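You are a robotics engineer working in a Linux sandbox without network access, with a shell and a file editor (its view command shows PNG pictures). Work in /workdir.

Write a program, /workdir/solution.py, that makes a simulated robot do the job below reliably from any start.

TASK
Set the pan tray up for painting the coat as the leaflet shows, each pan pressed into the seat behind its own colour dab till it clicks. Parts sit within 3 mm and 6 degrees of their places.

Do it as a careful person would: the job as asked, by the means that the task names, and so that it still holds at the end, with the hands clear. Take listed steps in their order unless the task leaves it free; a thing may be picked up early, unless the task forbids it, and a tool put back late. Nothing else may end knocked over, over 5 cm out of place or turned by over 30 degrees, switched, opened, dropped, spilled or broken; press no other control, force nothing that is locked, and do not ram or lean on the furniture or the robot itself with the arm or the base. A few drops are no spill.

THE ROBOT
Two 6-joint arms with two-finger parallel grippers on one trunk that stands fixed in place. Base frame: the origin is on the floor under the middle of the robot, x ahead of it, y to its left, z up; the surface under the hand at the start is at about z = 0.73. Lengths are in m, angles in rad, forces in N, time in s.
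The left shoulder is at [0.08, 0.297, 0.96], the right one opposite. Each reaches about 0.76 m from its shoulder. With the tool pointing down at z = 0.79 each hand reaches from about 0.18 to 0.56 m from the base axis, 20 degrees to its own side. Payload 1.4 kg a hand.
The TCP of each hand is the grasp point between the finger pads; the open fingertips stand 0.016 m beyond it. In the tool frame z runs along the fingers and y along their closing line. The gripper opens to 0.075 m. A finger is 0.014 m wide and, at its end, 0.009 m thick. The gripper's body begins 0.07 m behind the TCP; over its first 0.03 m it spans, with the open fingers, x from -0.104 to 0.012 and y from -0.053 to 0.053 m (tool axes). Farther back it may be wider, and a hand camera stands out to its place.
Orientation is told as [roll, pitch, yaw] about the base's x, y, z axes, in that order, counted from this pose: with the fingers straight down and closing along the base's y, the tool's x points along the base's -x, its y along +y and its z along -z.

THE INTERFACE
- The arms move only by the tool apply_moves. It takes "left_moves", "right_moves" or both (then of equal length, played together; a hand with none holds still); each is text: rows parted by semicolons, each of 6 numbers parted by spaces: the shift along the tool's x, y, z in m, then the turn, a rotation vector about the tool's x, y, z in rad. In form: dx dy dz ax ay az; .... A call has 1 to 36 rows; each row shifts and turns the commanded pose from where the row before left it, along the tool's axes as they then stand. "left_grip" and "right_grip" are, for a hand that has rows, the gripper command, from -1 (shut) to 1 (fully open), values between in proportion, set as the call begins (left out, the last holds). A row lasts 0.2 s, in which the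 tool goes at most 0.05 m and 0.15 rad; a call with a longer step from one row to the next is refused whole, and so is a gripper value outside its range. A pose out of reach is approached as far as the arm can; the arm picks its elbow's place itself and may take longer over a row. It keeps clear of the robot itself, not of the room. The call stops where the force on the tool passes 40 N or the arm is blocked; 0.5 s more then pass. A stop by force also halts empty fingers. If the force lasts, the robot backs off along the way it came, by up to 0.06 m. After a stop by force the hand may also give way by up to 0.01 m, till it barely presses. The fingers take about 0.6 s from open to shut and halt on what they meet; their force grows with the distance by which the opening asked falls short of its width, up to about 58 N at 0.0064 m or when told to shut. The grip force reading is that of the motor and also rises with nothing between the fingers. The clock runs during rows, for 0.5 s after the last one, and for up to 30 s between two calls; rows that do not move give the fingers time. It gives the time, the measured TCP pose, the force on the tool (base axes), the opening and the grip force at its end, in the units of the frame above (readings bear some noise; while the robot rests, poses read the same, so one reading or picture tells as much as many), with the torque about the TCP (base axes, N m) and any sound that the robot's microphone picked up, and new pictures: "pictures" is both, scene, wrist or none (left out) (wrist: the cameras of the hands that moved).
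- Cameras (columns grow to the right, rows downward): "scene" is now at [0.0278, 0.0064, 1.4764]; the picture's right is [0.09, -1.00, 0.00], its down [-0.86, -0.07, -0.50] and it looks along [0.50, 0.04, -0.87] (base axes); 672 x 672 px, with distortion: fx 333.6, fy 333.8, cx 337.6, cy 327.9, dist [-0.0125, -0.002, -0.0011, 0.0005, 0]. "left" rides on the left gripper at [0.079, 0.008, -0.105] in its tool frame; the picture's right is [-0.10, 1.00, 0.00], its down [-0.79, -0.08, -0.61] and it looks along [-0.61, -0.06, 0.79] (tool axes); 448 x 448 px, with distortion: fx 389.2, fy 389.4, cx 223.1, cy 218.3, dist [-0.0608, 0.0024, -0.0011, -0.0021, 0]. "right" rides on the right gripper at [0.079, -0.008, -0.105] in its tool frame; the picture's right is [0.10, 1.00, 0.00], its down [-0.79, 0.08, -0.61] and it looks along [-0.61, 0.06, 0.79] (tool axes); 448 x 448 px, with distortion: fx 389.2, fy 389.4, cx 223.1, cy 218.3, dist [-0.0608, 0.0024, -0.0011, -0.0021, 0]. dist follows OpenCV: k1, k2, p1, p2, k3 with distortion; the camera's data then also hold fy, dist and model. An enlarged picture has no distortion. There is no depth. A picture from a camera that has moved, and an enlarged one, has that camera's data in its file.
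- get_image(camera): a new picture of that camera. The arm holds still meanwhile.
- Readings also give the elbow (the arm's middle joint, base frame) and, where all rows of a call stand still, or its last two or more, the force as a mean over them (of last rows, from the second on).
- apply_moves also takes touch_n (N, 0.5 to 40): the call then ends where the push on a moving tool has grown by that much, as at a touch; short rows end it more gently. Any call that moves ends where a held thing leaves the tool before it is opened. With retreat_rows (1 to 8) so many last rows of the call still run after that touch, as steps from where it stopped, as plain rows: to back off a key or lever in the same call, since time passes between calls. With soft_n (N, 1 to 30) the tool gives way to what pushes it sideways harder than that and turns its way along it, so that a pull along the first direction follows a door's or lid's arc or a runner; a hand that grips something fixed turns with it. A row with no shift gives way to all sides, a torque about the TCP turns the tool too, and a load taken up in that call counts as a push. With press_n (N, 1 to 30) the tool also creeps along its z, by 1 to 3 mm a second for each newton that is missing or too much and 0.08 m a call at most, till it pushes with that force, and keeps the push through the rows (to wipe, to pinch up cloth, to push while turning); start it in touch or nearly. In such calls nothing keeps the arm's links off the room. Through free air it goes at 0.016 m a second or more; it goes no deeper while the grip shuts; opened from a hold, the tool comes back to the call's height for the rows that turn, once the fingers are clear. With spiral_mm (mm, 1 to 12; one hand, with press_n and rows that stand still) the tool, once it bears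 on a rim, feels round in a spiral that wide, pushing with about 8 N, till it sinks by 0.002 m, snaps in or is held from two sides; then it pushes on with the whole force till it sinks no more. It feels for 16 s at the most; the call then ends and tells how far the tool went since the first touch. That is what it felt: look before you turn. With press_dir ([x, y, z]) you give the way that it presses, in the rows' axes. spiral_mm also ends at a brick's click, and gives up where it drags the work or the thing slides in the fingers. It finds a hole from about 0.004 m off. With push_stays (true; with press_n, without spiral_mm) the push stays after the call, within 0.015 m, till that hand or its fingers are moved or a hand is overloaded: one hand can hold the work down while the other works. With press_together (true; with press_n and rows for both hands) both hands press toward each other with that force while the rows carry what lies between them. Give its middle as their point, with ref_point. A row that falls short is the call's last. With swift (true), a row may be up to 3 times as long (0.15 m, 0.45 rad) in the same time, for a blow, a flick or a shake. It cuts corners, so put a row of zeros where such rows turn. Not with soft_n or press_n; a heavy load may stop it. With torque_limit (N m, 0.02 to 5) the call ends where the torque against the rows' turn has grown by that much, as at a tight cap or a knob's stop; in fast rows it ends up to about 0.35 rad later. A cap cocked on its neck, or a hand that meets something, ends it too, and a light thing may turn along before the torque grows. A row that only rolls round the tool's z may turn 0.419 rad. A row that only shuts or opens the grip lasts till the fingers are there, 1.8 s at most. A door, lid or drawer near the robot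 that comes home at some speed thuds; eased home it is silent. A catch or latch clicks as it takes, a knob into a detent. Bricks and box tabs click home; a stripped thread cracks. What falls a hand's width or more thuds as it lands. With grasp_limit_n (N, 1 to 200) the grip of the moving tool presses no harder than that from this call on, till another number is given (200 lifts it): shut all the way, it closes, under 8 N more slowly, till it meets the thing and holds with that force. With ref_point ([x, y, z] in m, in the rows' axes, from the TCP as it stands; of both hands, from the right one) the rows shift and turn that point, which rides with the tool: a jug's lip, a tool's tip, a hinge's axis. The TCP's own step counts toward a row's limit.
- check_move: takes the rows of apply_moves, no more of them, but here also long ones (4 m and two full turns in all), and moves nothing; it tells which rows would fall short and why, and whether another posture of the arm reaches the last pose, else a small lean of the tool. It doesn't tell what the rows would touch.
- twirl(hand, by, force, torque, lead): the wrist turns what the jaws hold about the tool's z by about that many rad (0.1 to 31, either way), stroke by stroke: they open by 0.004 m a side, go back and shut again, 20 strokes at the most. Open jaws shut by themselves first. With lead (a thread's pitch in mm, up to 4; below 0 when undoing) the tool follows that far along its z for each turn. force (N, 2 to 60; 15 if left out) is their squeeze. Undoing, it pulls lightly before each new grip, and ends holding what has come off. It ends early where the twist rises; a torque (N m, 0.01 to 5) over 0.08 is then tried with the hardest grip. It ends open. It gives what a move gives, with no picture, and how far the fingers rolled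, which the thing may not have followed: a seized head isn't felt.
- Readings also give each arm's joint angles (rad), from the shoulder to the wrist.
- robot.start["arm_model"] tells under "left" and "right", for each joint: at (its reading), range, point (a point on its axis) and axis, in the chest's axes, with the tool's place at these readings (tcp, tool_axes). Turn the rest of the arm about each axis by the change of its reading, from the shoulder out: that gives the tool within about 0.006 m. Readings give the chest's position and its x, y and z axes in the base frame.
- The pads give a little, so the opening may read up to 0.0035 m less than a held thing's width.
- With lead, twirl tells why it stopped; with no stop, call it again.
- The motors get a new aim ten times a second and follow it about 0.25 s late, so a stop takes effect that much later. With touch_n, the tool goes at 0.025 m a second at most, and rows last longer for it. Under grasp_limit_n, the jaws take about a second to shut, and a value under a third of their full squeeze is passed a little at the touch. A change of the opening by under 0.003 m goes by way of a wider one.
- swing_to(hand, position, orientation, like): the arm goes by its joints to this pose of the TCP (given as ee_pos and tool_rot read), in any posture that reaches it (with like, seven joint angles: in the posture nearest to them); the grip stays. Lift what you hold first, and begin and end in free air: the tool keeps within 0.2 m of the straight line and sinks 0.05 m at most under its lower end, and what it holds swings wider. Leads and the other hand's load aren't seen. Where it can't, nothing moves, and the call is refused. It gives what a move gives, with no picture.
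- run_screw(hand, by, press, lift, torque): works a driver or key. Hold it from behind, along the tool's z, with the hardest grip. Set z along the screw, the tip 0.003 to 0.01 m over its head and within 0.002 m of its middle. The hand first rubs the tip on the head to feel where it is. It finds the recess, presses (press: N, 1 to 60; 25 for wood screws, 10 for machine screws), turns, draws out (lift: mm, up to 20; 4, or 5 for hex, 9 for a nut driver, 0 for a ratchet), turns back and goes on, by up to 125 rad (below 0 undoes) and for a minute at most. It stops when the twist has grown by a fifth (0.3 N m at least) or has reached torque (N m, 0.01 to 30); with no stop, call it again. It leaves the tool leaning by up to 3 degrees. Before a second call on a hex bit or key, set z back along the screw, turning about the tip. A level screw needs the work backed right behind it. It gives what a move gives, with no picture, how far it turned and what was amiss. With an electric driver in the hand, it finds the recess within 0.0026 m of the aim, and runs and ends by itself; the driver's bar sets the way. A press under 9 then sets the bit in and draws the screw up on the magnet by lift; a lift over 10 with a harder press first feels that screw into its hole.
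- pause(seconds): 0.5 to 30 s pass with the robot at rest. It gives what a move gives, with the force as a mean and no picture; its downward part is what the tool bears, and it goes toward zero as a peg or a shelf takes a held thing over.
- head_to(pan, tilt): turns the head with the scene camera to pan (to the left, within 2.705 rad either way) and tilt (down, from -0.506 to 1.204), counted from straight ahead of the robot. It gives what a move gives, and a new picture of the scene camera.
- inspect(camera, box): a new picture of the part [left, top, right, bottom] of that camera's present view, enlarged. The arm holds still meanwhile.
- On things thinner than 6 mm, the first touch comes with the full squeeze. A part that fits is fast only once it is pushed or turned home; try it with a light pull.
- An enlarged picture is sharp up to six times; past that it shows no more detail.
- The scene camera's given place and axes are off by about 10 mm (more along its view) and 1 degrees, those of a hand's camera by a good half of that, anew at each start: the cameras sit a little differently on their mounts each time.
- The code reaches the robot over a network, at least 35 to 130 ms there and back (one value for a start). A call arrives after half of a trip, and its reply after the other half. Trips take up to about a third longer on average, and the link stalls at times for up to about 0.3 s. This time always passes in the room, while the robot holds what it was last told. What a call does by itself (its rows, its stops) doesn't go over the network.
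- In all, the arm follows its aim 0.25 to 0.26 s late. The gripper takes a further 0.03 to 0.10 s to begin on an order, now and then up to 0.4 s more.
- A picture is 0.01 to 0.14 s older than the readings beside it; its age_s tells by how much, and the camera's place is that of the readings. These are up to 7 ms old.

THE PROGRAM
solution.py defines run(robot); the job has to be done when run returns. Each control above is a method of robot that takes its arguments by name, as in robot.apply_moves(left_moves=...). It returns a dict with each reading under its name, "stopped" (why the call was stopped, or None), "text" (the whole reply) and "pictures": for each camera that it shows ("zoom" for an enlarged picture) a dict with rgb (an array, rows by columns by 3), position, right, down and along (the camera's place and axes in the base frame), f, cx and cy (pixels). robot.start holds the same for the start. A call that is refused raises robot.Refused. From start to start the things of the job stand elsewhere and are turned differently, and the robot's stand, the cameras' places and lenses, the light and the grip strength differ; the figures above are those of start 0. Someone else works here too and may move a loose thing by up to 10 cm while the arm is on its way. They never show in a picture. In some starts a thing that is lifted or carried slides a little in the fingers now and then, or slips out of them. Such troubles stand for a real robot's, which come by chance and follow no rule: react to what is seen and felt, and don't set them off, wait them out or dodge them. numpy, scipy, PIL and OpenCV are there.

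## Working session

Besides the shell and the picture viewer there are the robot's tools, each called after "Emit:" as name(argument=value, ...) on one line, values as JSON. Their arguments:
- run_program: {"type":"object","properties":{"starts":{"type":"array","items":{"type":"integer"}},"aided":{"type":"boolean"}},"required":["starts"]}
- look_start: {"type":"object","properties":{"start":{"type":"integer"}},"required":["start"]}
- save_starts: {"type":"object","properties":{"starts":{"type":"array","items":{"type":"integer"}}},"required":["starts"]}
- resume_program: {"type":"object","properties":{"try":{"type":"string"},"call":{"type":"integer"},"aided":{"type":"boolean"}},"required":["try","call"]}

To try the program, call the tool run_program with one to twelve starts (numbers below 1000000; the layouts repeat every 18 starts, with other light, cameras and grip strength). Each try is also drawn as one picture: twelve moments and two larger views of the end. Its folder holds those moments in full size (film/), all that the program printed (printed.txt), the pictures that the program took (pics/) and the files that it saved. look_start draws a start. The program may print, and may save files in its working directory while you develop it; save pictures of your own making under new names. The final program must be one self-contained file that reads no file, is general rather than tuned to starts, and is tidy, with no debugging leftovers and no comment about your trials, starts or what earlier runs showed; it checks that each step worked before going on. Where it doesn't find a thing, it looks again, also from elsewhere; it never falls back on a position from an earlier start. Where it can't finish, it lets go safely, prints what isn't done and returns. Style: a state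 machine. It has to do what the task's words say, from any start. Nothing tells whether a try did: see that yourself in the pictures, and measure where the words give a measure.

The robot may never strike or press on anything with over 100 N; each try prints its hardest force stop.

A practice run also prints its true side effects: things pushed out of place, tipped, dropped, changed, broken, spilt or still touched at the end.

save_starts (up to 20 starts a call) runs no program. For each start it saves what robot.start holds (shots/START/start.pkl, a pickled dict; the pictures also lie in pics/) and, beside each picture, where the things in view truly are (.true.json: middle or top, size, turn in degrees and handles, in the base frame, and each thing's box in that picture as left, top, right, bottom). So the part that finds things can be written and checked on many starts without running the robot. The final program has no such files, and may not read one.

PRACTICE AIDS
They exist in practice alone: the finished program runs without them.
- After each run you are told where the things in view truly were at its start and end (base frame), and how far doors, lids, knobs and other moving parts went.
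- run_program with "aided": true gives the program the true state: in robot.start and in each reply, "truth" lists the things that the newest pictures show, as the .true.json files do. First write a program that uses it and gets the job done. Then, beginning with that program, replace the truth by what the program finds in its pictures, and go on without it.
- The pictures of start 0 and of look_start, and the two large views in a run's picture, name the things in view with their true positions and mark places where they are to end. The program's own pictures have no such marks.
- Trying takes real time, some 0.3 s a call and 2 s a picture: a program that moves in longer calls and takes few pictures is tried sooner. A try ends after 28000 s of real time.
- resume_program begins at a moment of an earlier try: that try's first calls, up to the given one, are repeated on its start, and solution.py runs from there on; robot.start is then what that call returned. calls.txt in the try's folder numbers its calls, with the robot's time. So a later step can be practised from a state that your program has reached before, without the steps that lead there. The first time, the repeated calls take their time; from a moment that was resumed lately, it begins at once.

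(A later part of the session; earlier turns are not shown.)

```bash
cd /workdir; sed -n 100,330p runs/051_start197/calls.txt | cut -c1-130; ls runs/051_start197/pics | grep png | tr '\n' ' '
```

```text
100 202.4 s apply_moves
101 203.4 s apply_moves
102 204.5 s apply_moves
103 205.6 s apply_moves
104 206.6 s apply_moves
105 207.7 s apply_moves
106 208.7 s apply_moves
107 209.8 s apply_moves
108 210.8 s apply_moves
109 211.9 s apply_moves
110 212.9 s apply_moves
111 214.8 s apply_moves
112 220.4 s apply_moves
113 220.5 s inspect
114 220.7 s inspect
115 232.1 s apply_moves
116 232.9 s apply_moves
117 239.9 s apply_moves
118 240.0 s inspect
119 240.2 s inspect
120 249.6 s inspect
121 249.7 s inspect
122 262.8 s apply_moves
123 263.7 s apply_moves
124 287.0 s apply_moves
125 287.8 s apply_moves
126 290.3 s apply_moves
127 291.3 s apply_moves
128 292.2 s apply_moves
129 295.0 s apply_moves
130 296.1 s apply_moves
131 297.1 s apply_moves
132 298.2 s apply_moves
133 299.4 s apply_moves
134 301.1 s apply_moves
135 302.1 s apply_moves
136 306.4 s apply_moves
137 306.6 s inspect
138 306.8 s inspect
139 324.3 s apply_moves
140 325.2 s apply_moves
141 352.0 s apply_moves
142 352.9 s apply_moves
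143 355.3 s apply_moves
144 356.4 s apply_moves
145 357.3 s apply_moves
146 359.9 s apply_moves
147 361.0 s apply_moves
148 362.0 s apply_moves
149 363.1 s apply_moves
150 364.1 s apply_moves
151 366.0 s apply_moves
152 367.0 s apply_moves
153 373.1 s apply_moves
154 373.2 s inspect
155 373.4 s inspect
156 385.3 s apply_moves
157 386.2 s apply_moves
158 388.1 s apply_moves
159 389.2 s apply_moves
160 390.2 s apply_moves
161 391.1 s apply_moves
162 393.0 s apply_moves
163 394.0 s apply_moves
164 395.1 s apply_moves
165 396.1 s apply_moves
166 397.2 s apply_moves
167 399.0 s apply_moves
168 404.0 s apply_moves
169 404.1 s inspect
170 404.3 s inspect
171 416.6 s apply_moves
172 417.5 s apply_moves
173 419.4 s apply_moves
174 420.5 s apply_moves
175 421.3 s apply_moves
176 423.3 s apply_moves
177 424.4 s apply_moves
178 425.4 s apply_moves
179 427.1 s apply_moves
180 428.1 s apply_moves
181 433.0 s apply_moves
182 433.1 s inspect
183 433.3 s inspect
184 443.6 s apply_moves
185 444.5 s apply_moves
186 451.0 s apply_moves
187 451.1 s inspect
188 451.3 s inspect
189 486.5 s apply_moves
190 487.3 s apply_moves
191 495.1 s apply_moves
192 495.2 s inspect
193 495.4 s inspect
194 529.3 s apply_moves
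195 530.1 s apply_moves
196 545.3 s apply_moves
197 546.1 s apply_moves
198 548.6 s apply_moves
199 549.7 s apply_moves
200 550.5 s apply_moves
201 553.3 s apply_moves
202 554.3 s apply_moves
203 555.4 s apply_moves
204 556.6 s apply_moves
205 558.5 s apply_moves
206 564.3 s apply_moves
207 564.4 s inspect
208 564.6 s inspect
209 601.0 s apply_moves
210 601.9 s apply_moves
211 610.2 s apply_moves
212 610.3 s inspect
213 610.5 s inspect
214 646.7 s apply_moves
215 647.6 s apply_moves
216 650.1 s apply_moves
217 651.2 s apply_moves
218 652.0 s apply_moves
219 655.0 s apply_moves
220 656.0 s apply_moves
221 657.1 s apply_moves
222 658.1 s apply_moves
223 659.2 s apply_moves
224 660.2 s apply_moves
225 661.3 s apply_moves
226 662.4 s apply_moves
227 663.4 s apply_moves
228 664.5 s apply_moves
229 666.0 s apply_moves
230 667.9 s apply_moves
231 668.7 s apply_moves
232 671.7 s apply_moves
233 672.5 s apply_moves
234 674.6 s apply_moves
235 675.7 s apply_moves
236 676.7 s apply_moves
237 677.8 s apply_moves
238 678.8 s apply_moves
239 679.9 s apply_moves
240 680.9 s apply_moves
241 682.2 s apply_moves
242 683.2 s apply_moves
243 684.3 s apply_moves
244 685.3 s apply_moves
245 686.4 s apply_moves
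246 687.4 s apply_moves
247 688.5 s apply_moves
248 689.5 s apply_moves
249 690.9 s apply_moves
250 692.0 s apply_moves
251 693.8 s apply_moves
252 695.1 s apply_moves
253 701.7 s apply_moves
254 701.8 s inspect
255 702.0 s inspect
256 736.0 s apply_moves
257 736.8 s apply_moves
258 740.1 s apply_moves
259 741.2 s apply_moves
260 742.0 s apply_moves
261 749.3 s apply_moves
262 749.5 s inspect
263 749.6 s inspect
264 779.9 s apply_moves
265 780.8 s apply_moves
266 782.8 s apply_moves
267 783.9 s apply_moves
268 784.7 s apply_moves
269 786.1 s apply_moves
270 787.1 s apply_moves
271 788.2 s apply_moves
272 789.6 s apply_moves
273 790.5 s apply_moves
274 797.6 s apply_moves
275 798.4 s apply_moves
276 799.6 s apply_moves
277 800.6 s apply_moves
278 801.7 s apply_moves
279 802.7 s apply_moves
280 803.8 s apply_moves
281 804.8 s apply_moves
282 805.9 s apply_moves
283 807.0 s apply_moves
284 808.0 s apply_moves
285 809.0 s apply_moves
286 810.1 s apply_moves
287 811.1 s apply_moves
288 812.2 s apply_moves
289 813.2 s apply_moves
290 814.3 s apply_moves
291 816.2 s apply_moves
292 822.2 s apply_moves
293 822.3 s inspect
294 822.5 s inspect
295 834.4 s apply_moves
296 835.2 s apply_moves
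297 837.3 s apply_moves
298 838.4 s apply_moves
299 839.2 s apply_moves
300 840.6 s apply_moves
301 841.6 s apply_moves
302 842.7 s apply_moves
303 844.1 s apply_moves
304 845.0 s apply_moves
305 848.7 s apply_moves
306 849.5 s apply_moves
307 852.1 s apply_moves
308 853.1 s apply_moves
309 854.2 s apply_moves
310 855.0 s apply_moves
311 856.4 s apply_moves
312 857.5 s apply_moves
313 858.6 s apply_moves
314 859.7 s apply_moves
315 860.7 s apply_moves
316 861.8 s apply_moves
317 862.8 s apply_moves
318 863.9 s apply_moves
319 865.1 s apply_moves
320 866.2 s apply_moves
321 867.7 s apply_moves
322 869.6 s apply_moves
323 870.4 s apply_moves
324 877.0 s apply_moves
325 882.1 s apply_moves
326 883.0 s apply_moves
327 884.5 s apply_moves
328 885.4 s apply_moves
329 886.7 s apply_moves
330 887.8 s apply_moves
000_left.png 000_right.png 000_scene.png 004_scene.png 005_zoom.png 006_zoom.png 007_zoom.png 009_zoom.png 012_right.png 017_left.png 020_left.png 023_left.png 028_left.png 031_left.png 034_left.png 046_left.png 049_left.png 052_left.png 058_left.png 061_left.png 063_left.png 077_left.png 080_left.png 083_left.png 089_left.png 091_left.png 094_left.png 104_left.png 106_left.png 110_left.png 115_left.png 118_left.png 135_zoom.png 136_zoom.png 139_right.png 141_zoom.png 142_zoom.png 143_zoom.png 145_zoom.png 148_right.png 151_right.png 154_right.png 164_zoom.png 165_zoom.png 168_right.png 171_right.png 174_right.png 184_zoom.png 185_zoom.png 187_right.png 191_right.png 200_zoom.png 201_zoom.png 204_right.png 207_right.png 214_zoom.png 215_zoom.png 218_right.png 220_zoom.png 221_zoom.png 224_left.png 226_zoom.png 227_zoom.png 230_left.png 232_left.png 235_left.png 243_zoom.png 244_zoom.png 247_right.png 249_zoom.png 250_zoom.png 253_right.png 256_right.png 269_right.png 271_right.png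 293_zoom.png 294_zoom.png 297_left.png 300_left.png 302_zoom.png 303_zoom.png 306_left.png 309_left.png 314_left.png 316_left.png 335_zoom.png 336_zoom.png 338_right.png 341_right.png 346_right.png 348_right.png 352_right.png 366_right.png 369_left.png 371_left.png 376_left.png 378_left.png 381_left.png 394_left.png 397_left.png 399_left.png 401_left.png 403_left.png 405_left.png 407_left.png 409_left.png 411_left.png 413_left.png 415_left.png 427_left.png 429_left.png 431_left.png 436_left.png 438_left.png 441_left.png 451_left.png 453_left.png 455_left.png 461_left.png 463_left.png 465_left.png 477_left.png 479_left.png 482_left.png 488_left.png 490_left.png 494_left.png 504_left.png 507_left.png 510_left.png 515_left.png 517_left.png 520_left.png 529_left.png 532_right.png 534_zoom.png 535_zoom.png 538_right.png 542_right.png 547_right.png 549_right.png 554_right.png 569_right.png 574_right.png 576_right.png 578_right.png 585_right.png 588_right.png 592_right.png 595_right.png 607_right.png 611_right.png 613_right.png 615_right.png 622_right.png 624_right.png 626_right.png 640_right.png 644_right.png 646_right.png 648_right.png 653_right.png 655_right.png 662_right.png 673_right.png 675_right.png 677_right.png 679_right.png 681_right.png 683_right.png 685_right.png 687_right.png 689_right.png 691_right.png 693_right.png 705_right.png 707_right.png 710_right.png 716_right.png 719_right.png 724_right.png 738_right.png 740_right.png 743_right.png 745_right.png 748_right.png 757_right.png 759_right.png 762_right.png 776_right.png 779_right.png 783_right.png 785_zoom.png 786_zoom.png 
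```

```bash
cd /workdir; cat > /tmp/m1.py <<'E'
import cv2,numpy as np,sys
d=sys.argv[1]; ims=[]
for n in sys.argv[3:]:
    im=cv2.imread(f'{d}/pics/{n}.png'); im=cv2.resize(im,(380,380),interpolation=cv2.INTER_AREA); cv2.putText(im,n,(4,18),0,0.6,(0,255,255),2); ims.append(im)
while len(ims)%5: ims.append(ims[0]*0)
cv2.imwrite(sys.argv[2],np.vstack([np.hstack(ims[k:k+5]) for k in range(0,len(ims),5)]),[1,88])
E
python3 /tmp/m1.py runs/051_start197 /tmp/a.jpg 007_zoom 104_left 106_left 110_left 115_left 118_left 135_zoom 139_right 141_zoom 148_right 151_right 154_right 164_zoom 168_right 171_right 174_right 184_zoom 187_right 191_right 200_zoom
python3 /tmp/m1.py runs/051_start197 /tmp/b.jpg 204_right 207_right 214_zoom 218_right 224_left 230_left 232_left 235_left 243_zoom 247_right 253_right 256_right 269_right 271_right 293_zoom 297_left 300_left 306_left 309_left 314_left 316_left 335_zoom 338_right 341_right 346_right; cat src/p6_plan.py src/p5_arm.py
```

```text
# ---------------------------------------------------------------------------------- planning

PLAYS = (1.8, 2.8, 4, 6)                    # how far each finger may open to let go
PICK_PLAYS = np.array((7, 3.5, 2.2))        # and to get round a part
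SEAT_WEIGHT, MAT_WEIGHT = 2.5, 0.5          # how much an awkward hand counts there
RELAY_COST = 4.0
PUSH_OPENING = 4.0
STRAINED = 9.0                              # a pick that costs more calls for the finer holds
# The part of a shape that the pads may bear on, and the axes along which they close, with a cost.
PINCHES = {PAN: (PAN.half, [(Y, 0), (X, 0.5)]), REST: (REST.half, [(Y, 0), (X, 1.5)]),
           DIPPER: ((4, 19, 15), [(Y, 0)]), DISH: ((4, 26, 9), [(Y, 0)]), BRUSH: ((40, 5, 3), [(Y, 0)])}
# A wall's distance from the middle, its width between flat pads, and how the tool may lean along it.
WALLS = {DIPPER: (17.5, 3.5, (-15, 0, 15)), REST: (0, 8, range(-50, 51, 10))}
# The tool's pose on a part and the width between the pads: once shut, and as the fingers go round it.
HOLD = np.dtype([("pose", float, (4, 4)), ("width", float), ("entry", float, (4, 4)), ("gape", float),
                 ("cost", float), ("skew", float), ("start", float, (4, 4)), ("play", float)])


@functools.cache
def holds_of(shape, fine):
    """The ways to pinch a shape. A scant pinch costs more; skew is how far it lies beside the middle."""
    face, axes = PINCHES[shape]
    pad = np.array([(x, 0, z) for x in np.arange(-6.5, 7) for z in np.arange(-7.5, 16)])
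    grid = ((range(0, 360, 5), range(-8, 9, 4), range(-16, 10, 2)) if fine
            else (range(0, 360, 10), [0], np.arange(-6, 10, 1.25)))
    found = []
    for (axis, extra), angle, aside, depth in itertools.product(axes, *grid):
        H = spin(Z, 90 * axis[0]) @ spin(Y, angle) @ pose((aside, 0, depth - 16))
        touched = apply(H, pad)
        touched = touched[(abs(touched) <= face).all(1)]
        if len(touched) > 25:
            middle, width = touched.mean(0), 2 * shape.half @ axis
            cost = extra + 2 * np.log(250 / len(touched)) + norm(middle[:2]) / 8
            # The thin brush rest may be met at a slant: it swivels as the pads close.
            for slant in (0, 13, -13, 26, -26) if fine and shape is REST and axis is Y and H[2, 2] < 0 else [0]:
                entry = pose(middle, Z * slant) @ pose(-middle) @ H
                gape, skew = width + 0.8 * abs(slant), norm(middle[:2])
                found.append((H, width, entry, gape, cost + abs(slant) / 4, skew, pose(), 0))
    return np.array(found + (tipping_holds(shape) if fine and shape in WALLS else []), HOLD)


def tipping_holds(shape):
    """Pinches on top of a wall that is met at a tilt, for a longer reach: the part tips as the pads close."""
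    out, width, leans = WALLS[shape]
    found = []
    for yaw, lean, tip, depth in itertools.product((0, 180), leans, range(15, 56, 5), (15, 12, 9)):
        middle = np.array([0, out, shape.half[2] - depth / 2])
        H = pose(middle, Z * yaw) @ spin(Y, 180 + lean) @ pose((0, 0, depth / 2 - 16))
        entry = pose(middle, -X * tip) @ pose(-middle) @ H
        found.append((H, width, entry, width + depth * tip // 60, 45 / depth + tip / 6, out, pose(), 0))
    return found


class Leg:
    """One carry of a part: with this arm and hold, from one pose of the part to another."""

    def __init__(self, cost, arm, pick, end, last):
        self.cost, self.arm, self.pick, self.end, self.last = cost, arm, pick, end, last
        self.settled = end                  # the part's pose once it is let go
        self.hold, self.width, self.entry, self.start, self.play = pick[["pose", "width", "entry", "start", "play"]][0]
        self.opening = min(pick["gape"][0] + 2 * self.play, OPEN)


def efforts(arm, part, holds, T, obstacles, play, entering=False):
    """For each hold of a part at a pose: its cost, and the look-alike pose that suits it best."""
    poses, widths = (holds["entry"], holds["gape"]) if entering else (holds["pose"], holds["width"])
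    alike = T @ np.array(part.shape.same)
    tools = alike[:, None] @ poses
    room = arm.leeway(tools).clip(-1)
    lean, eye = 180 - tilt(tools), tools[..., 2, :3] @ CAMERA
    cost = 10 * np.exp(-room / 6) + (lean / 25) ** 2 + ((90 - eye).clip(0) / 40) ** 2
    for tool in (tool for failed_arm, tool in part.failed if failed_arm is arm):
        near = norm(tools[..., :3, 3] - tool[:3, 3], axis=-1) < 25
        cost += 3 * near * (np.sum(tools[..., :3, :3] * tool[:3, :3], axis=(-2, -1)) > 2.95)
    cost[(room < 0) | (lean > 62) | (cost > cost.min(0) + 4)] = np.inf
    for width in np.unique(widths):
        live = np.isfinite(cost) & (widths == width)
        if live.any():
            clear = clearance(obstacles, tools[live], hand_cloud(width + 2 * play), 7).clip(0)
            cost[live] += np.where(clear > 0.8, 4 * np.exp(-clear / 1.5), np.inf)
    return cost.min(0), alike[cost.argmin(0)]


def cheapest(holds, count):
    return holds[np.argsort(holds["cost"])[:count]]


def picks(arm, part, obstacles, fine):
    """The holds with the cost of taking a part up by them, its look-alike pose and each finger's play."""
    holds = holds_of(part.shape, fine).copy()
    by_play = [efforts(arm, part, holds, part.T, obstacles, play, True) for play in PICK_PLAYS]
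    costs, starts = map(np.array, zip(*by_play))
    costs += 14 / PICK_PLAYS[:, None] - 2
    choice = costs.argmin(0), np.arange(len(holds))
    holds["cost"] += costs[choice]
    holds["start"], holds["play"] = starts[choice], PICK_PLAYS[choice[0]]
    return cheapest(holds, 400)


def carrying(arm, part, holds, T, obstacles, last):
    """The cheapest carry to a pose by one of these holds."""
    cost, ends = efforts(arm, part, holds, T, obstacles, PLAYS[0] if last else PICK_PLAYS[0])
    totals = holds["cost"] + (SEAT_WEIGHT * cost + (holds["skew"] / 5) ** 2 if last else MAT_WEIGHT * cost)
    k = totals.argmin()
    return Leg(totals[k], arm, holds[[k]], ends[k], last)


def landings(world, part, obstacles, stance):
    """Poses of a part at roomy places on the mat, handy for both arms."""
    spots = np.array([world.mat @ pose((x, y, 0)) for x in range(-150, 136, 15) for y in range(-320, 321, 20)])
    standing = [(T, np.add(half, Z * 40), is_round) for T, half, is_round in obstacles[2:]]
    room = clearance(standing, spots, np.array([[0, 0, 0, part.shape.half.max()]]), 30)
    merit = room - 0.06 * norm(spots[:, :2, 3] - (380, 0), axis=1)
    chosen = []
    for k in np.argsort(-merit):
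        if room[k] > 6 and len(chosen) < 7 and all(norm(spots[k] - other) > 60 for other in chosen):
            chosen.append(spots[k])
    height = -apply(stance, part.bulk)[:, 2].min()
    yaws = range(0, 360 if stance[2, 2] < 0.5 or part.shape is BRUSH else 1 if part.shape.round else 180, 30)
    return [spot @ pose(Z * height, Z * yaw) @ stance for spot in chosen for yaw in yaws]


def placing(arm, part, poses, obstacles, last):
    """The holds, with the cost of putting a part by them at the handiest of some poses."""
    holds = holds_of(part.shape, False).copy()
    weight, play = (SEAT_WEIGHT, PLAYS[0]) if last else (MAT_WEIGHT, PICK_PLAYS[0])
    holds["cost"] += weight * np.min([efforts(arm, part, holds, T, obstacles, play)[0] for T in poses], axis=0)
    return holds


def relays(part, taking, poses, onward, obstacles):
    """The carries to these poses on the mat, each charged with the best of the onward holds from there."""
    legs = []
    for T in poses:
        later = min((holds["cost"] + efforts(arm, part, holds, T, obstacles, PICK_PLAYS[0])[0]).min()
                    for arm, holds in onward.items())
        for arm, holds in taking.items():
            legs.append(carrying(arm, part, holds, T, obstacles, False))
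            legs[-1].cost += RELAY_COST + 2 * part.relays + later
    return legs


def plan_leg(world, arms, part):
    """The best next carry: home if one hold serves well for that, else to a spot on the mat."""
    obstacles = world.obstacles(but=part)
    for fine in (False, True):
        taking = {arm: picks(arm, part, obstacles, fine) for arm in arms}
        easiest = min(holds["cost"][0] for holds in taking.values())
        if easiest < STRAINED:
            break
    legs = [carrying(arm, part, holds, part.goal, obstacles, True) for arm, holds in taking.items()]
    seating = {arm: cheapest(placing(arm, part, [part.goal], obstacles, True), 100) for arm in arms}
    upright = landings(world, part, obstacles, pose())
    least = easiest + RELAY_COST + 2 * part.relays + min(holds["cost"][0] for holds in seating.values())
    if min(leg.cost for leg in legs) > least:
        legs += relays(part, taking, upright, seating, obstacles)
    if best_of(legs) is None and tilt(part.T) > 45 and upright:     # first onto its side, at a handy spot
        standing = {arm: placing(arm, part, upright, obstacles, False) for arm in arms}
        lying = [T for stance in part.shape.stances if abs(stance[2, 2]) < 0.5
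                 for T in landings(world, part, obstacles, stance)]
        legs = relays(part, taking, lying, standing, obstacles)
    return best_of(legs)


def plan_put_down(world, part, leg, grip):
    """A carry that frees the hand of what it holds: to the mat, or else back to where it was.

    If the fingers would meet the mat first, a cup is stood a little tipped: it rights itself.
    """
    obstacles, hold = world.obstacles(but=part), leg.pick.copy()
    spots = landings(world, part, obstacles, pose())
    for tip, height in [(0, 0)] + [(tip, 3) for tip in (0, 9, -9, 16, -16) if part.shape.round]:
        hold["pose"] = inv(moved(grip, np.r_[0, 0, 0, Y * tip]))
        best = best_of([carrying(leg.arm, part, hold, raised(T, height), obstacles, False) for T in spots])
        if best:
            end = best.end @ best.hold @ grip
            best.end, best.settled = raised(end, world.rise(part, end)), raised(best.end, -height)
            return best
    return Leg(0, leg.arm, leg.pick, leg.start, False)


def plan_push(world, arm, part):
    """A tool pose with the lowest spot of the shut fingertips on the middle of a seated pan."""
    pushes = np.zeros(22, HOLD)
    pushes["pose"] = [pose(Z * PAN.half[2], Z * yaw) @ spin(Y, 180 + lean) @ pose((7 * np.sign(lean), 0, -16))
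                      for yaw in (0, 90) for lean in range(-50, 51, 10)]
    pushes["width"] = PUSH_OPENING
    leg = best_of([carrying(arm, part, pushes, part.goal, world.obstacles(but=part), True)])
    if leg is None:
        raise Trouble("the fingertips cannot get at it")
    return leg.end @ leg.hold


def best_of(legs):
    return min((leg for leg in legs if np.isfinite(leg.cost)), key=lambda leg: leg.cost, default=None)


# ---------------------------------------------------------------------------------- the arms

SHOULDER, WRIST, LONGEST = np.array([60.0, 300, 960]), np.array([-44, 0, -166.3]), 508.0
CAMERA = np.array([79.0, 8, -105])
# A finger widens in steps: its place along the tool's z, how far back it reaches along x, and its thickness.
FINGER = [(16, -7, 9), (10, -9, 9), (4.3, -31.5, 10), (-3, -31.5, 10), (-10.7, -45, 17), (-18, -45, 18),
          (-25, -59, 20), (-40, -73, 24), (-55, -87, 29)]
DOWN = np.diag([-1.0, 1, -1])
OPEN = 75.0
STILL = "0 0 0 0 0 0"


class Trouble(Exception):
    """A step did not work."""


def posture(side, T):
    """For a tool pose, or a stack: the arm's swing, its wrist's place out and up, and the wrist's angles."""
    x, y, z = np.moveaxis(T[..., :3, :3], -2, 0)
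    wrist = T[..., :3, 3] + T[..., :3, :3] @ WRIST - SHOULDER * (1, side, 1)
    swing = np.arctan2(wrist[..., 1:2], wrist[..., :1])
    ahead, aside = np.cos(swing) * x + np.sin(swing) * y, np.cos(swing) * y - np.sin(swing) * x
    pitch = np.arctan2(ahead[..., 2:], z[..., 2:]) % (2 * np.pi)
    first = np.cos(pitch) * ahead - np.sin(pitch) * z
    return np.concatenate([swing, norm(wrist[..., :2], axis=-1, keepdims=True) - 20 - 74 * np.sin(pitch),
                           wrist[..., 2:] - 74 * np.cos(pitch), pitch, -np.arcsin(aside[..., 2:].clip(-1, 1)),
                           np.arctan2(-first[..., 1:2], first[..., :1])], -1)


def tools_in(side, postures):
    """The tool poses of a stack of postures."""
    swing, out, up, pitch, yaw, roll = postures.T
    radius = out + 20 + 74 * np.sin(pitch)
    T = np.tile(np.eye(4), (len(postures), 1, 1))
    T[:, :3, :3] = (Rotation.from_euler("ZYX", np.c_[swing, pitch, yaw])
                    * Rotation.from_rotvec(np.outer(roll, Z))).as_matrix()
    T[:, :3, 3] = (np.c_[radius * np.cos(swing), radius * np.sin(swing), up + 74 * np.cos(pitch)]
                   + SHOULDER * (1, side, 1) - T[:, :3, :3] @ WRIST)
    return T


def bends(out, up):
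    """The angles of the shoulder and the elbow that put the wrist at this place."""
    bend = np.arccos(((out ** 2 + up ** 2 - 264 ** 2 - 252.2 ** 2) / (2 * 264 * 252.2)).clip(-1, 1))
    return np.arctan2(out, up) - np.arctan2(252.2 * np.sin(bend), 264 + 252.2 * np.cos(bend)), bend + 0.24


def slack(postures):
    """How far postures are from the arm's nearest limit, in degrees or, for its stretch, in mm."""
    swing, out, up, pitch, yaw, roll = np.moveaxis(postures, -1, 0)
    shoulder, elbow = bends(out, up)
    left = [1.9 - abs(swing), 1.5 + shoulder, 3.0 - elbow, 1.53 - abs(pitch - shoulder - elbow),
            1.53 - abs(yaw), 2.05 - abs(roll)]
    return np.minimum(np.degrees(np.min(left, axis=0)), LONGEST - np.hypot(out, up))


def hand_cloud(opening):
    """Points over the hand in the tool frame, each with the room that it asks for."""
    points = [(x, side * (opening / 2 + out), z, max(0, -z / 20)) for z, back, thick in FINGER for side in (1, -1)
              for out in (0, thick) for x in np.linspace(back, 7 if z > 10 else 8.5, int(3.5 - back / 12))]
    points += [(x, y, z, 9) for z, half in ((-72, 53), (-105, 70)) for y in np.linspace(-half, half, 7)
               for x in np.linspace(-102, 10, 6) if z > -100 or x in (-102, 10)]
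    points += [(83, y, -110, 20) for y in (-8, 8)] + [(x, 0, -112, 22) for x in (30, 55)] + [(*WRIST, 50)]
    return np.array(points, float)


def clearance(obstacles, poses, cloud, enough):
    """For each of a stack of poses, how far the cloud that it carries stays from the obstacles, up to enough."""
    points = (poses[:, :3, :3] @ cloud[:, :3].T + poses[:, :3, 3:]).transpose(1, 2, 0).astype(np.float32)
    low, high = points.min(2) - cloud[:, 3] - enough, points.max(2) + cloud[:, 3] + enough
    least = np.full(len(poses), float(enough))
    for T, half, is_round in obstacles:
        extent = abs(T[:3, :3]) @ half
        near = ((low.T < T[:3, 3] + extent) & (high.T > T[:3, 3] - extent)).all(1)
        if near.any():
            back = inv(T).astype(np.float32)
            local = abs(np.tensordot(back[:3, :3], points[:, near], 1) + back[:3, 3, None, None])
            if is_round:
                local[0], local[1] = np.hypot(local[0], local[1]), 0
            beyond = local - np.float32(half)[:, None, None]
            distance = np.sqrt((beyond.clip(0) ** 2).sum(0)) + beyond.max(0).clip(None, 0)
            least = np.minimum(least, (distance - cloud[near, 3:]).min(0))
    return least


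class Arm:
    """One arm, with what its camera has taught about where the hand truly is."""

    def __init__(self, name, start, call):
        self.name, self.call = name, call
        self.side = 1 if name == "left" else -1
        self.fixes = []                     # (posture, shift and turn from the read wrist to the true one)
        self.clarity = 0.87                 # the share of the tray's edges that its camera makes out as a rule
        self.opening = OPEN                 # as last ordered
        self.lead = np.zeros(6)             # how far small moves have put the command ahead of the tool
        self.note(start)
        told = inv(self.read) @ View(start["pictures"][name]).told
        self.mount = pose(CAMERA * (1, self.side, 1), told[:3, :3])
        self.rest = pose((220, 450 * self.side, 980), DOWN)

    def note(self, reply):
        turn = Rotation.from_euler("xyz", reply[self.name + "_tool_rot"]).as_matrix()
        self.read = pose(1000 * np.array(reply[self.name + "_ee_pos"]), turn @ DOWN)
        self.width = 1000 * reply[self.name + "_width"]
        self.reply = reply

    def apart(self, T):
        """How far the arm's posture at a pose, or at each of a stack, is from that of each fix."""
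        here, known = (np.reshape(postures, (-1, 6)) / (1, 250, 250, 1, 1, 2)
                       for postures in (posture(self.side, T), [fix[0] for fix in self.fixes]))
        return cdist(here, known).reshape(T.shape[:-2] + (len(known),))

    def error(self, T):
        if not self.fixes:
            return np.zeros(6)
        weights = 1 / (self.apart(T) ** 2 + 0.02 ** 2) ** 2
        return weights / weights.sum(-1, keepdims=True) @ [fix[1] for fix in self.fixes]

    @property
    def tool(self):
        return self.true_for(self.read)

    def true_for(self, reading):
        return moved(reading @ pose(WRIST), self.error(reading)) @ pose(-WRIST)

    def reading_for(self, T, rounds=3):
        reading = T
        for _ in range(rounds):
            reading = moved(T @ pose(WRIST), -self.error(reading)) @ pose(-WRIST)
        return reading

    def learn(self, tool):
        """Notes where the tool truly is now."""
        self.fixes = [fix for fix, apart in zip(self.fixes, self.apart(self.read)) if apart > 0.15]
        self.fixes.append((posture(self.side, self.read), gap(self.read @ pose(WRIST), tool @ pose(WRIST))))

    def leeway(self, tools):
        """How far true tool poses are from the arm's limits, and the camera from looking at the robot's plate."""
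        tools = self.reading_for(tools, 1)
        return np.minimum(slack(posture(self.side, tools)), (tools @ self.mount)[..., 0, 3] - ROBOT_FRONT + 4)

    def within_reach(self, T):
        """A tool pose, drawn in so far that the elbow stays bent: a straight arm misreads its force."""
        swing, out, up = posture(self.side, self.reading_for(T))[:3]
        excess = max(out - np.sqrt((LONGEST + 2) ** 2 - up ** 2), 0)
        return pose(-excess * np.array([np.cos(swing), np.sin(swing), 0])) @ T

    def order(self, rows, opening=None, **orders):
        orders[self.name + "_moves"] = ";".join(rows)
        if opening is not None:
            orders[self.name + "_grip"] = float(2 * min(opening / OPEN, 1) - 1)
            self.opening = opening
        self.note(self.call("apply_moves", **orders))
        return self.reply

    def rows_through(self, readings, stride):
        rows, here = [], self.read
        for there in readings:
            step = gap(pose(), inv(here) @ there)
            count = int(max(norm(step[:3]) / stride, norm(step[3:]) / 7)) + 1
            for k in range(count):
                shift = pose(turn=-step[3:] * k / count)[:3, :3] @ step[:3] / count
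                rows.append(" ".join(f"{value:.6f}" for value in np.r_[shift / 1000, np.radians(step[3:] / count)]))
            here = there
        return rows

    def follow(self, path, stride=35, opening=None):
        """Takes the tool through a list of true poses, and tells whether the arm could reach them all."""
        rows = self.rows_through([self.reading_for(self.within_reach(T)) for T in path], stride)
        self.lead = np.zeros(6)
        for first in range(0, len(rows), 35):
            if self.order(rows[first:first + 35] + [STILL], opening)["stopped"]:
                raise Trouble(f"the {self.name} arm was stopped: {self.reply['stopped']}")
            if "out of reach" in self.reply["text"]:
                return False
            opening = None
        return True

    def nudge(self, by):
        """A small move. What the soft joints leave undone of it adds to the command's lead."""
        aim, lead = self.within_reach(moved(self.tool, by)), self.lead
        self.follow([aim], 10)
        self.lead = lead + gap(self.tool, aim)

    def relax(self, left):
        """Takes the command's lead back till so much is left, so that the hand bears on little."""
        lead = norm(self.lead[:3])
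        if lead > left + 2:
            self.nudge((left / lead - 1) * self.lead)

    def lift(self, height):
        """Draws the hand straight up."""
        self.follow([moved(self.tool, np.r_[Z * height - self.lead[:3], -self.lead[3:]])], 8)

    def steer(self, T, across, upright):
        """Takes the tool to a nearby pose, mends what the joints' friction leaves undone, and tells if it got there."""
        for step in range(14):
            miss = gap(self.tool, T)
            if norm(miss[:2]) < across and abs(miss[2]) < upright and norm(miss[3:]) < 1.2:
                return True
            if norm(self.lead[:3]) > 18:
                break
            self.nudge(miss * (0.55 if norm(miss[:3]) < 5 else 0.9))
            across, upright = across + 0.03 * step, upright + 0.03 * step
        return norm(gap(self.tool, T)[:3]) < 4

    def attain(self, T, across, upright):
        if not self.steer(T, across, upright):
            raise Trouble(f"the {self.name} hand does not get to its aim")

    def sink(self, T, lead, force):
        """Lowers the tool along the plumb line of a pose till something clicks or bears it."""
        for _ in range(30):
            bears = -self.lead[2] > lead or self.reply[self.name + "_contact_force"][2] > force
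            if bears or "snap" in str(self.reply.get("heard")):
                return
            by = 0.55 * gap(self.tool, T)
            by[2] = -2.0 if self.lead[2] > -9 else -3.0
            self.nudge(by)

    def grip(self, opening):
        self.order([STILL], opening)

    def route(self, goal, obstacles, cloud, margin):
        """The lowest way that keeps a cloud of points clear, to a pose at or above a goal."""
        start, aim = self.read, self.reading_for(goal)
        ends = posture(self.side, np.array([start, aim]))
        turn = np.degrees(abs(ends[1] - ends[0])[[0, 3, 4, 5]].max())
        part = np.linspace(0, 1, int(max(norm(gap(start, aim)[:3]) / 22, turn / 6)) + 2)
        slope = start[2, 3] + part * (aim[2, 3] - start[2, 3])
        best = None
        for lift, pull in itertools.product(range(0, 161, 8), (0, 60, -50, 130)):
            postures = np.linspace(*ends, len(part))
            postures[:, 1] -= pull * np.sin(np.pi * part)
            postures[:, 2] += np.maximum(slope, slope.min() + lift) - tools_in(self.side, postures)[:, 2, 3]
            postures[:, 1] = np.minimum(postures[:, 1], np.sqrt(LONGEST ** 2 - postures[:, 2] ** 2))
            postures[:, 3] = np.minimum(postures[:, 3], sum(bends(postures[:, 1], postures[:, 2])) + 1.5)
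            path = np.array([self.true_for(T) for T in tools_in(self.side, postures)])
            room = min(clearance(obstacles, path, cloud, margin).min(), margin + 2 + 2 * slack(postures)[1:].min())
            if best is None or room > best[0] + 1:
                best = room, list(path)
            if room >= margin:
                break
        room, path = best
        if room < 0:
            raise Trouble(f"the {self.name} arm has no free way")
        lower = np.array([raised(goal, height) for height in np.linspace(path[-1][2, 3] - goal[2, 3], 0, 20)])
        clear = np.cumprod(clearance(obstacles, lower, cloud, margin) >= room).sum()
        return path + list(lower[1:clear][-1:])

    def travel(self, goal, obstacles, cloud, margin, opening=None):
        """Takes a route. Where the arm falls short on the way, it steps toward free space and takes a new one."""
        for _ in range(3):
            path = self.route(goal, obstacles, cloud, margin)
            if self.follow(path, opening=opening) or norm(gap(self.tool, path[-1])[:3]) < 35:
                return
            self.follow([pose((np.clip(350 - self.tool[0, 3], -30, 30), 0, 8)) @ self.tool])
        raise Trouble(f"the {self.name} arm does not get through")

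    def see(self):
        """The hand camera's picture. It comes with a row at rest, whose reply also tells of a late sound."""
        picture = self.order([STILL], pictures="wrist")["pictures"][self.name]
        return View(picture, self.tool @ self.mount)
```

View /tmp/a.jpg

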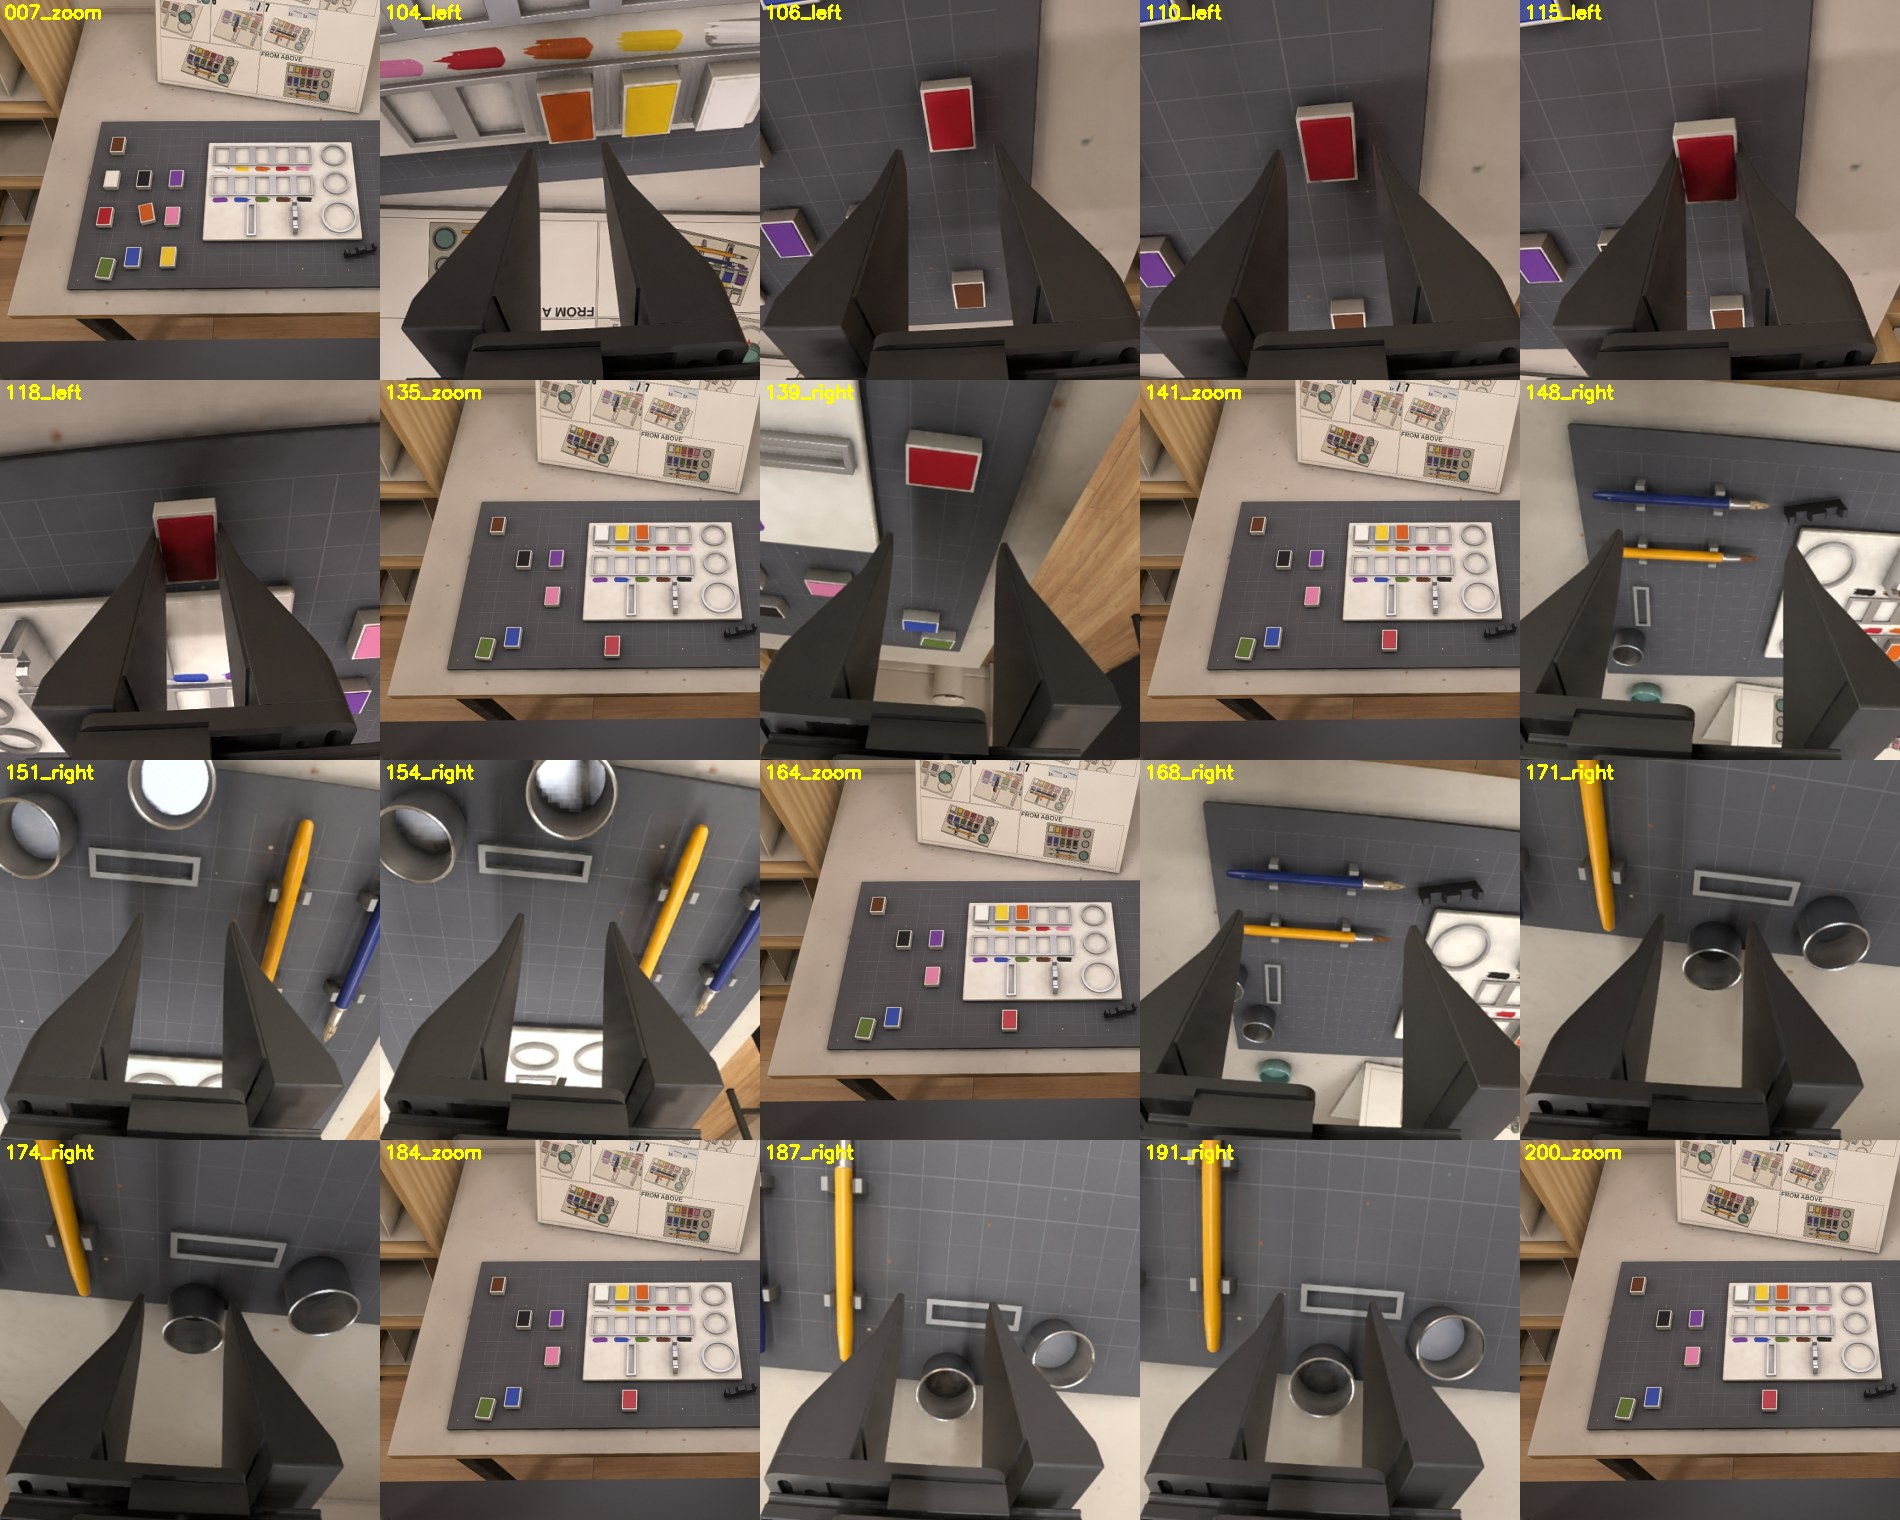

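View /tmp/b.jpg

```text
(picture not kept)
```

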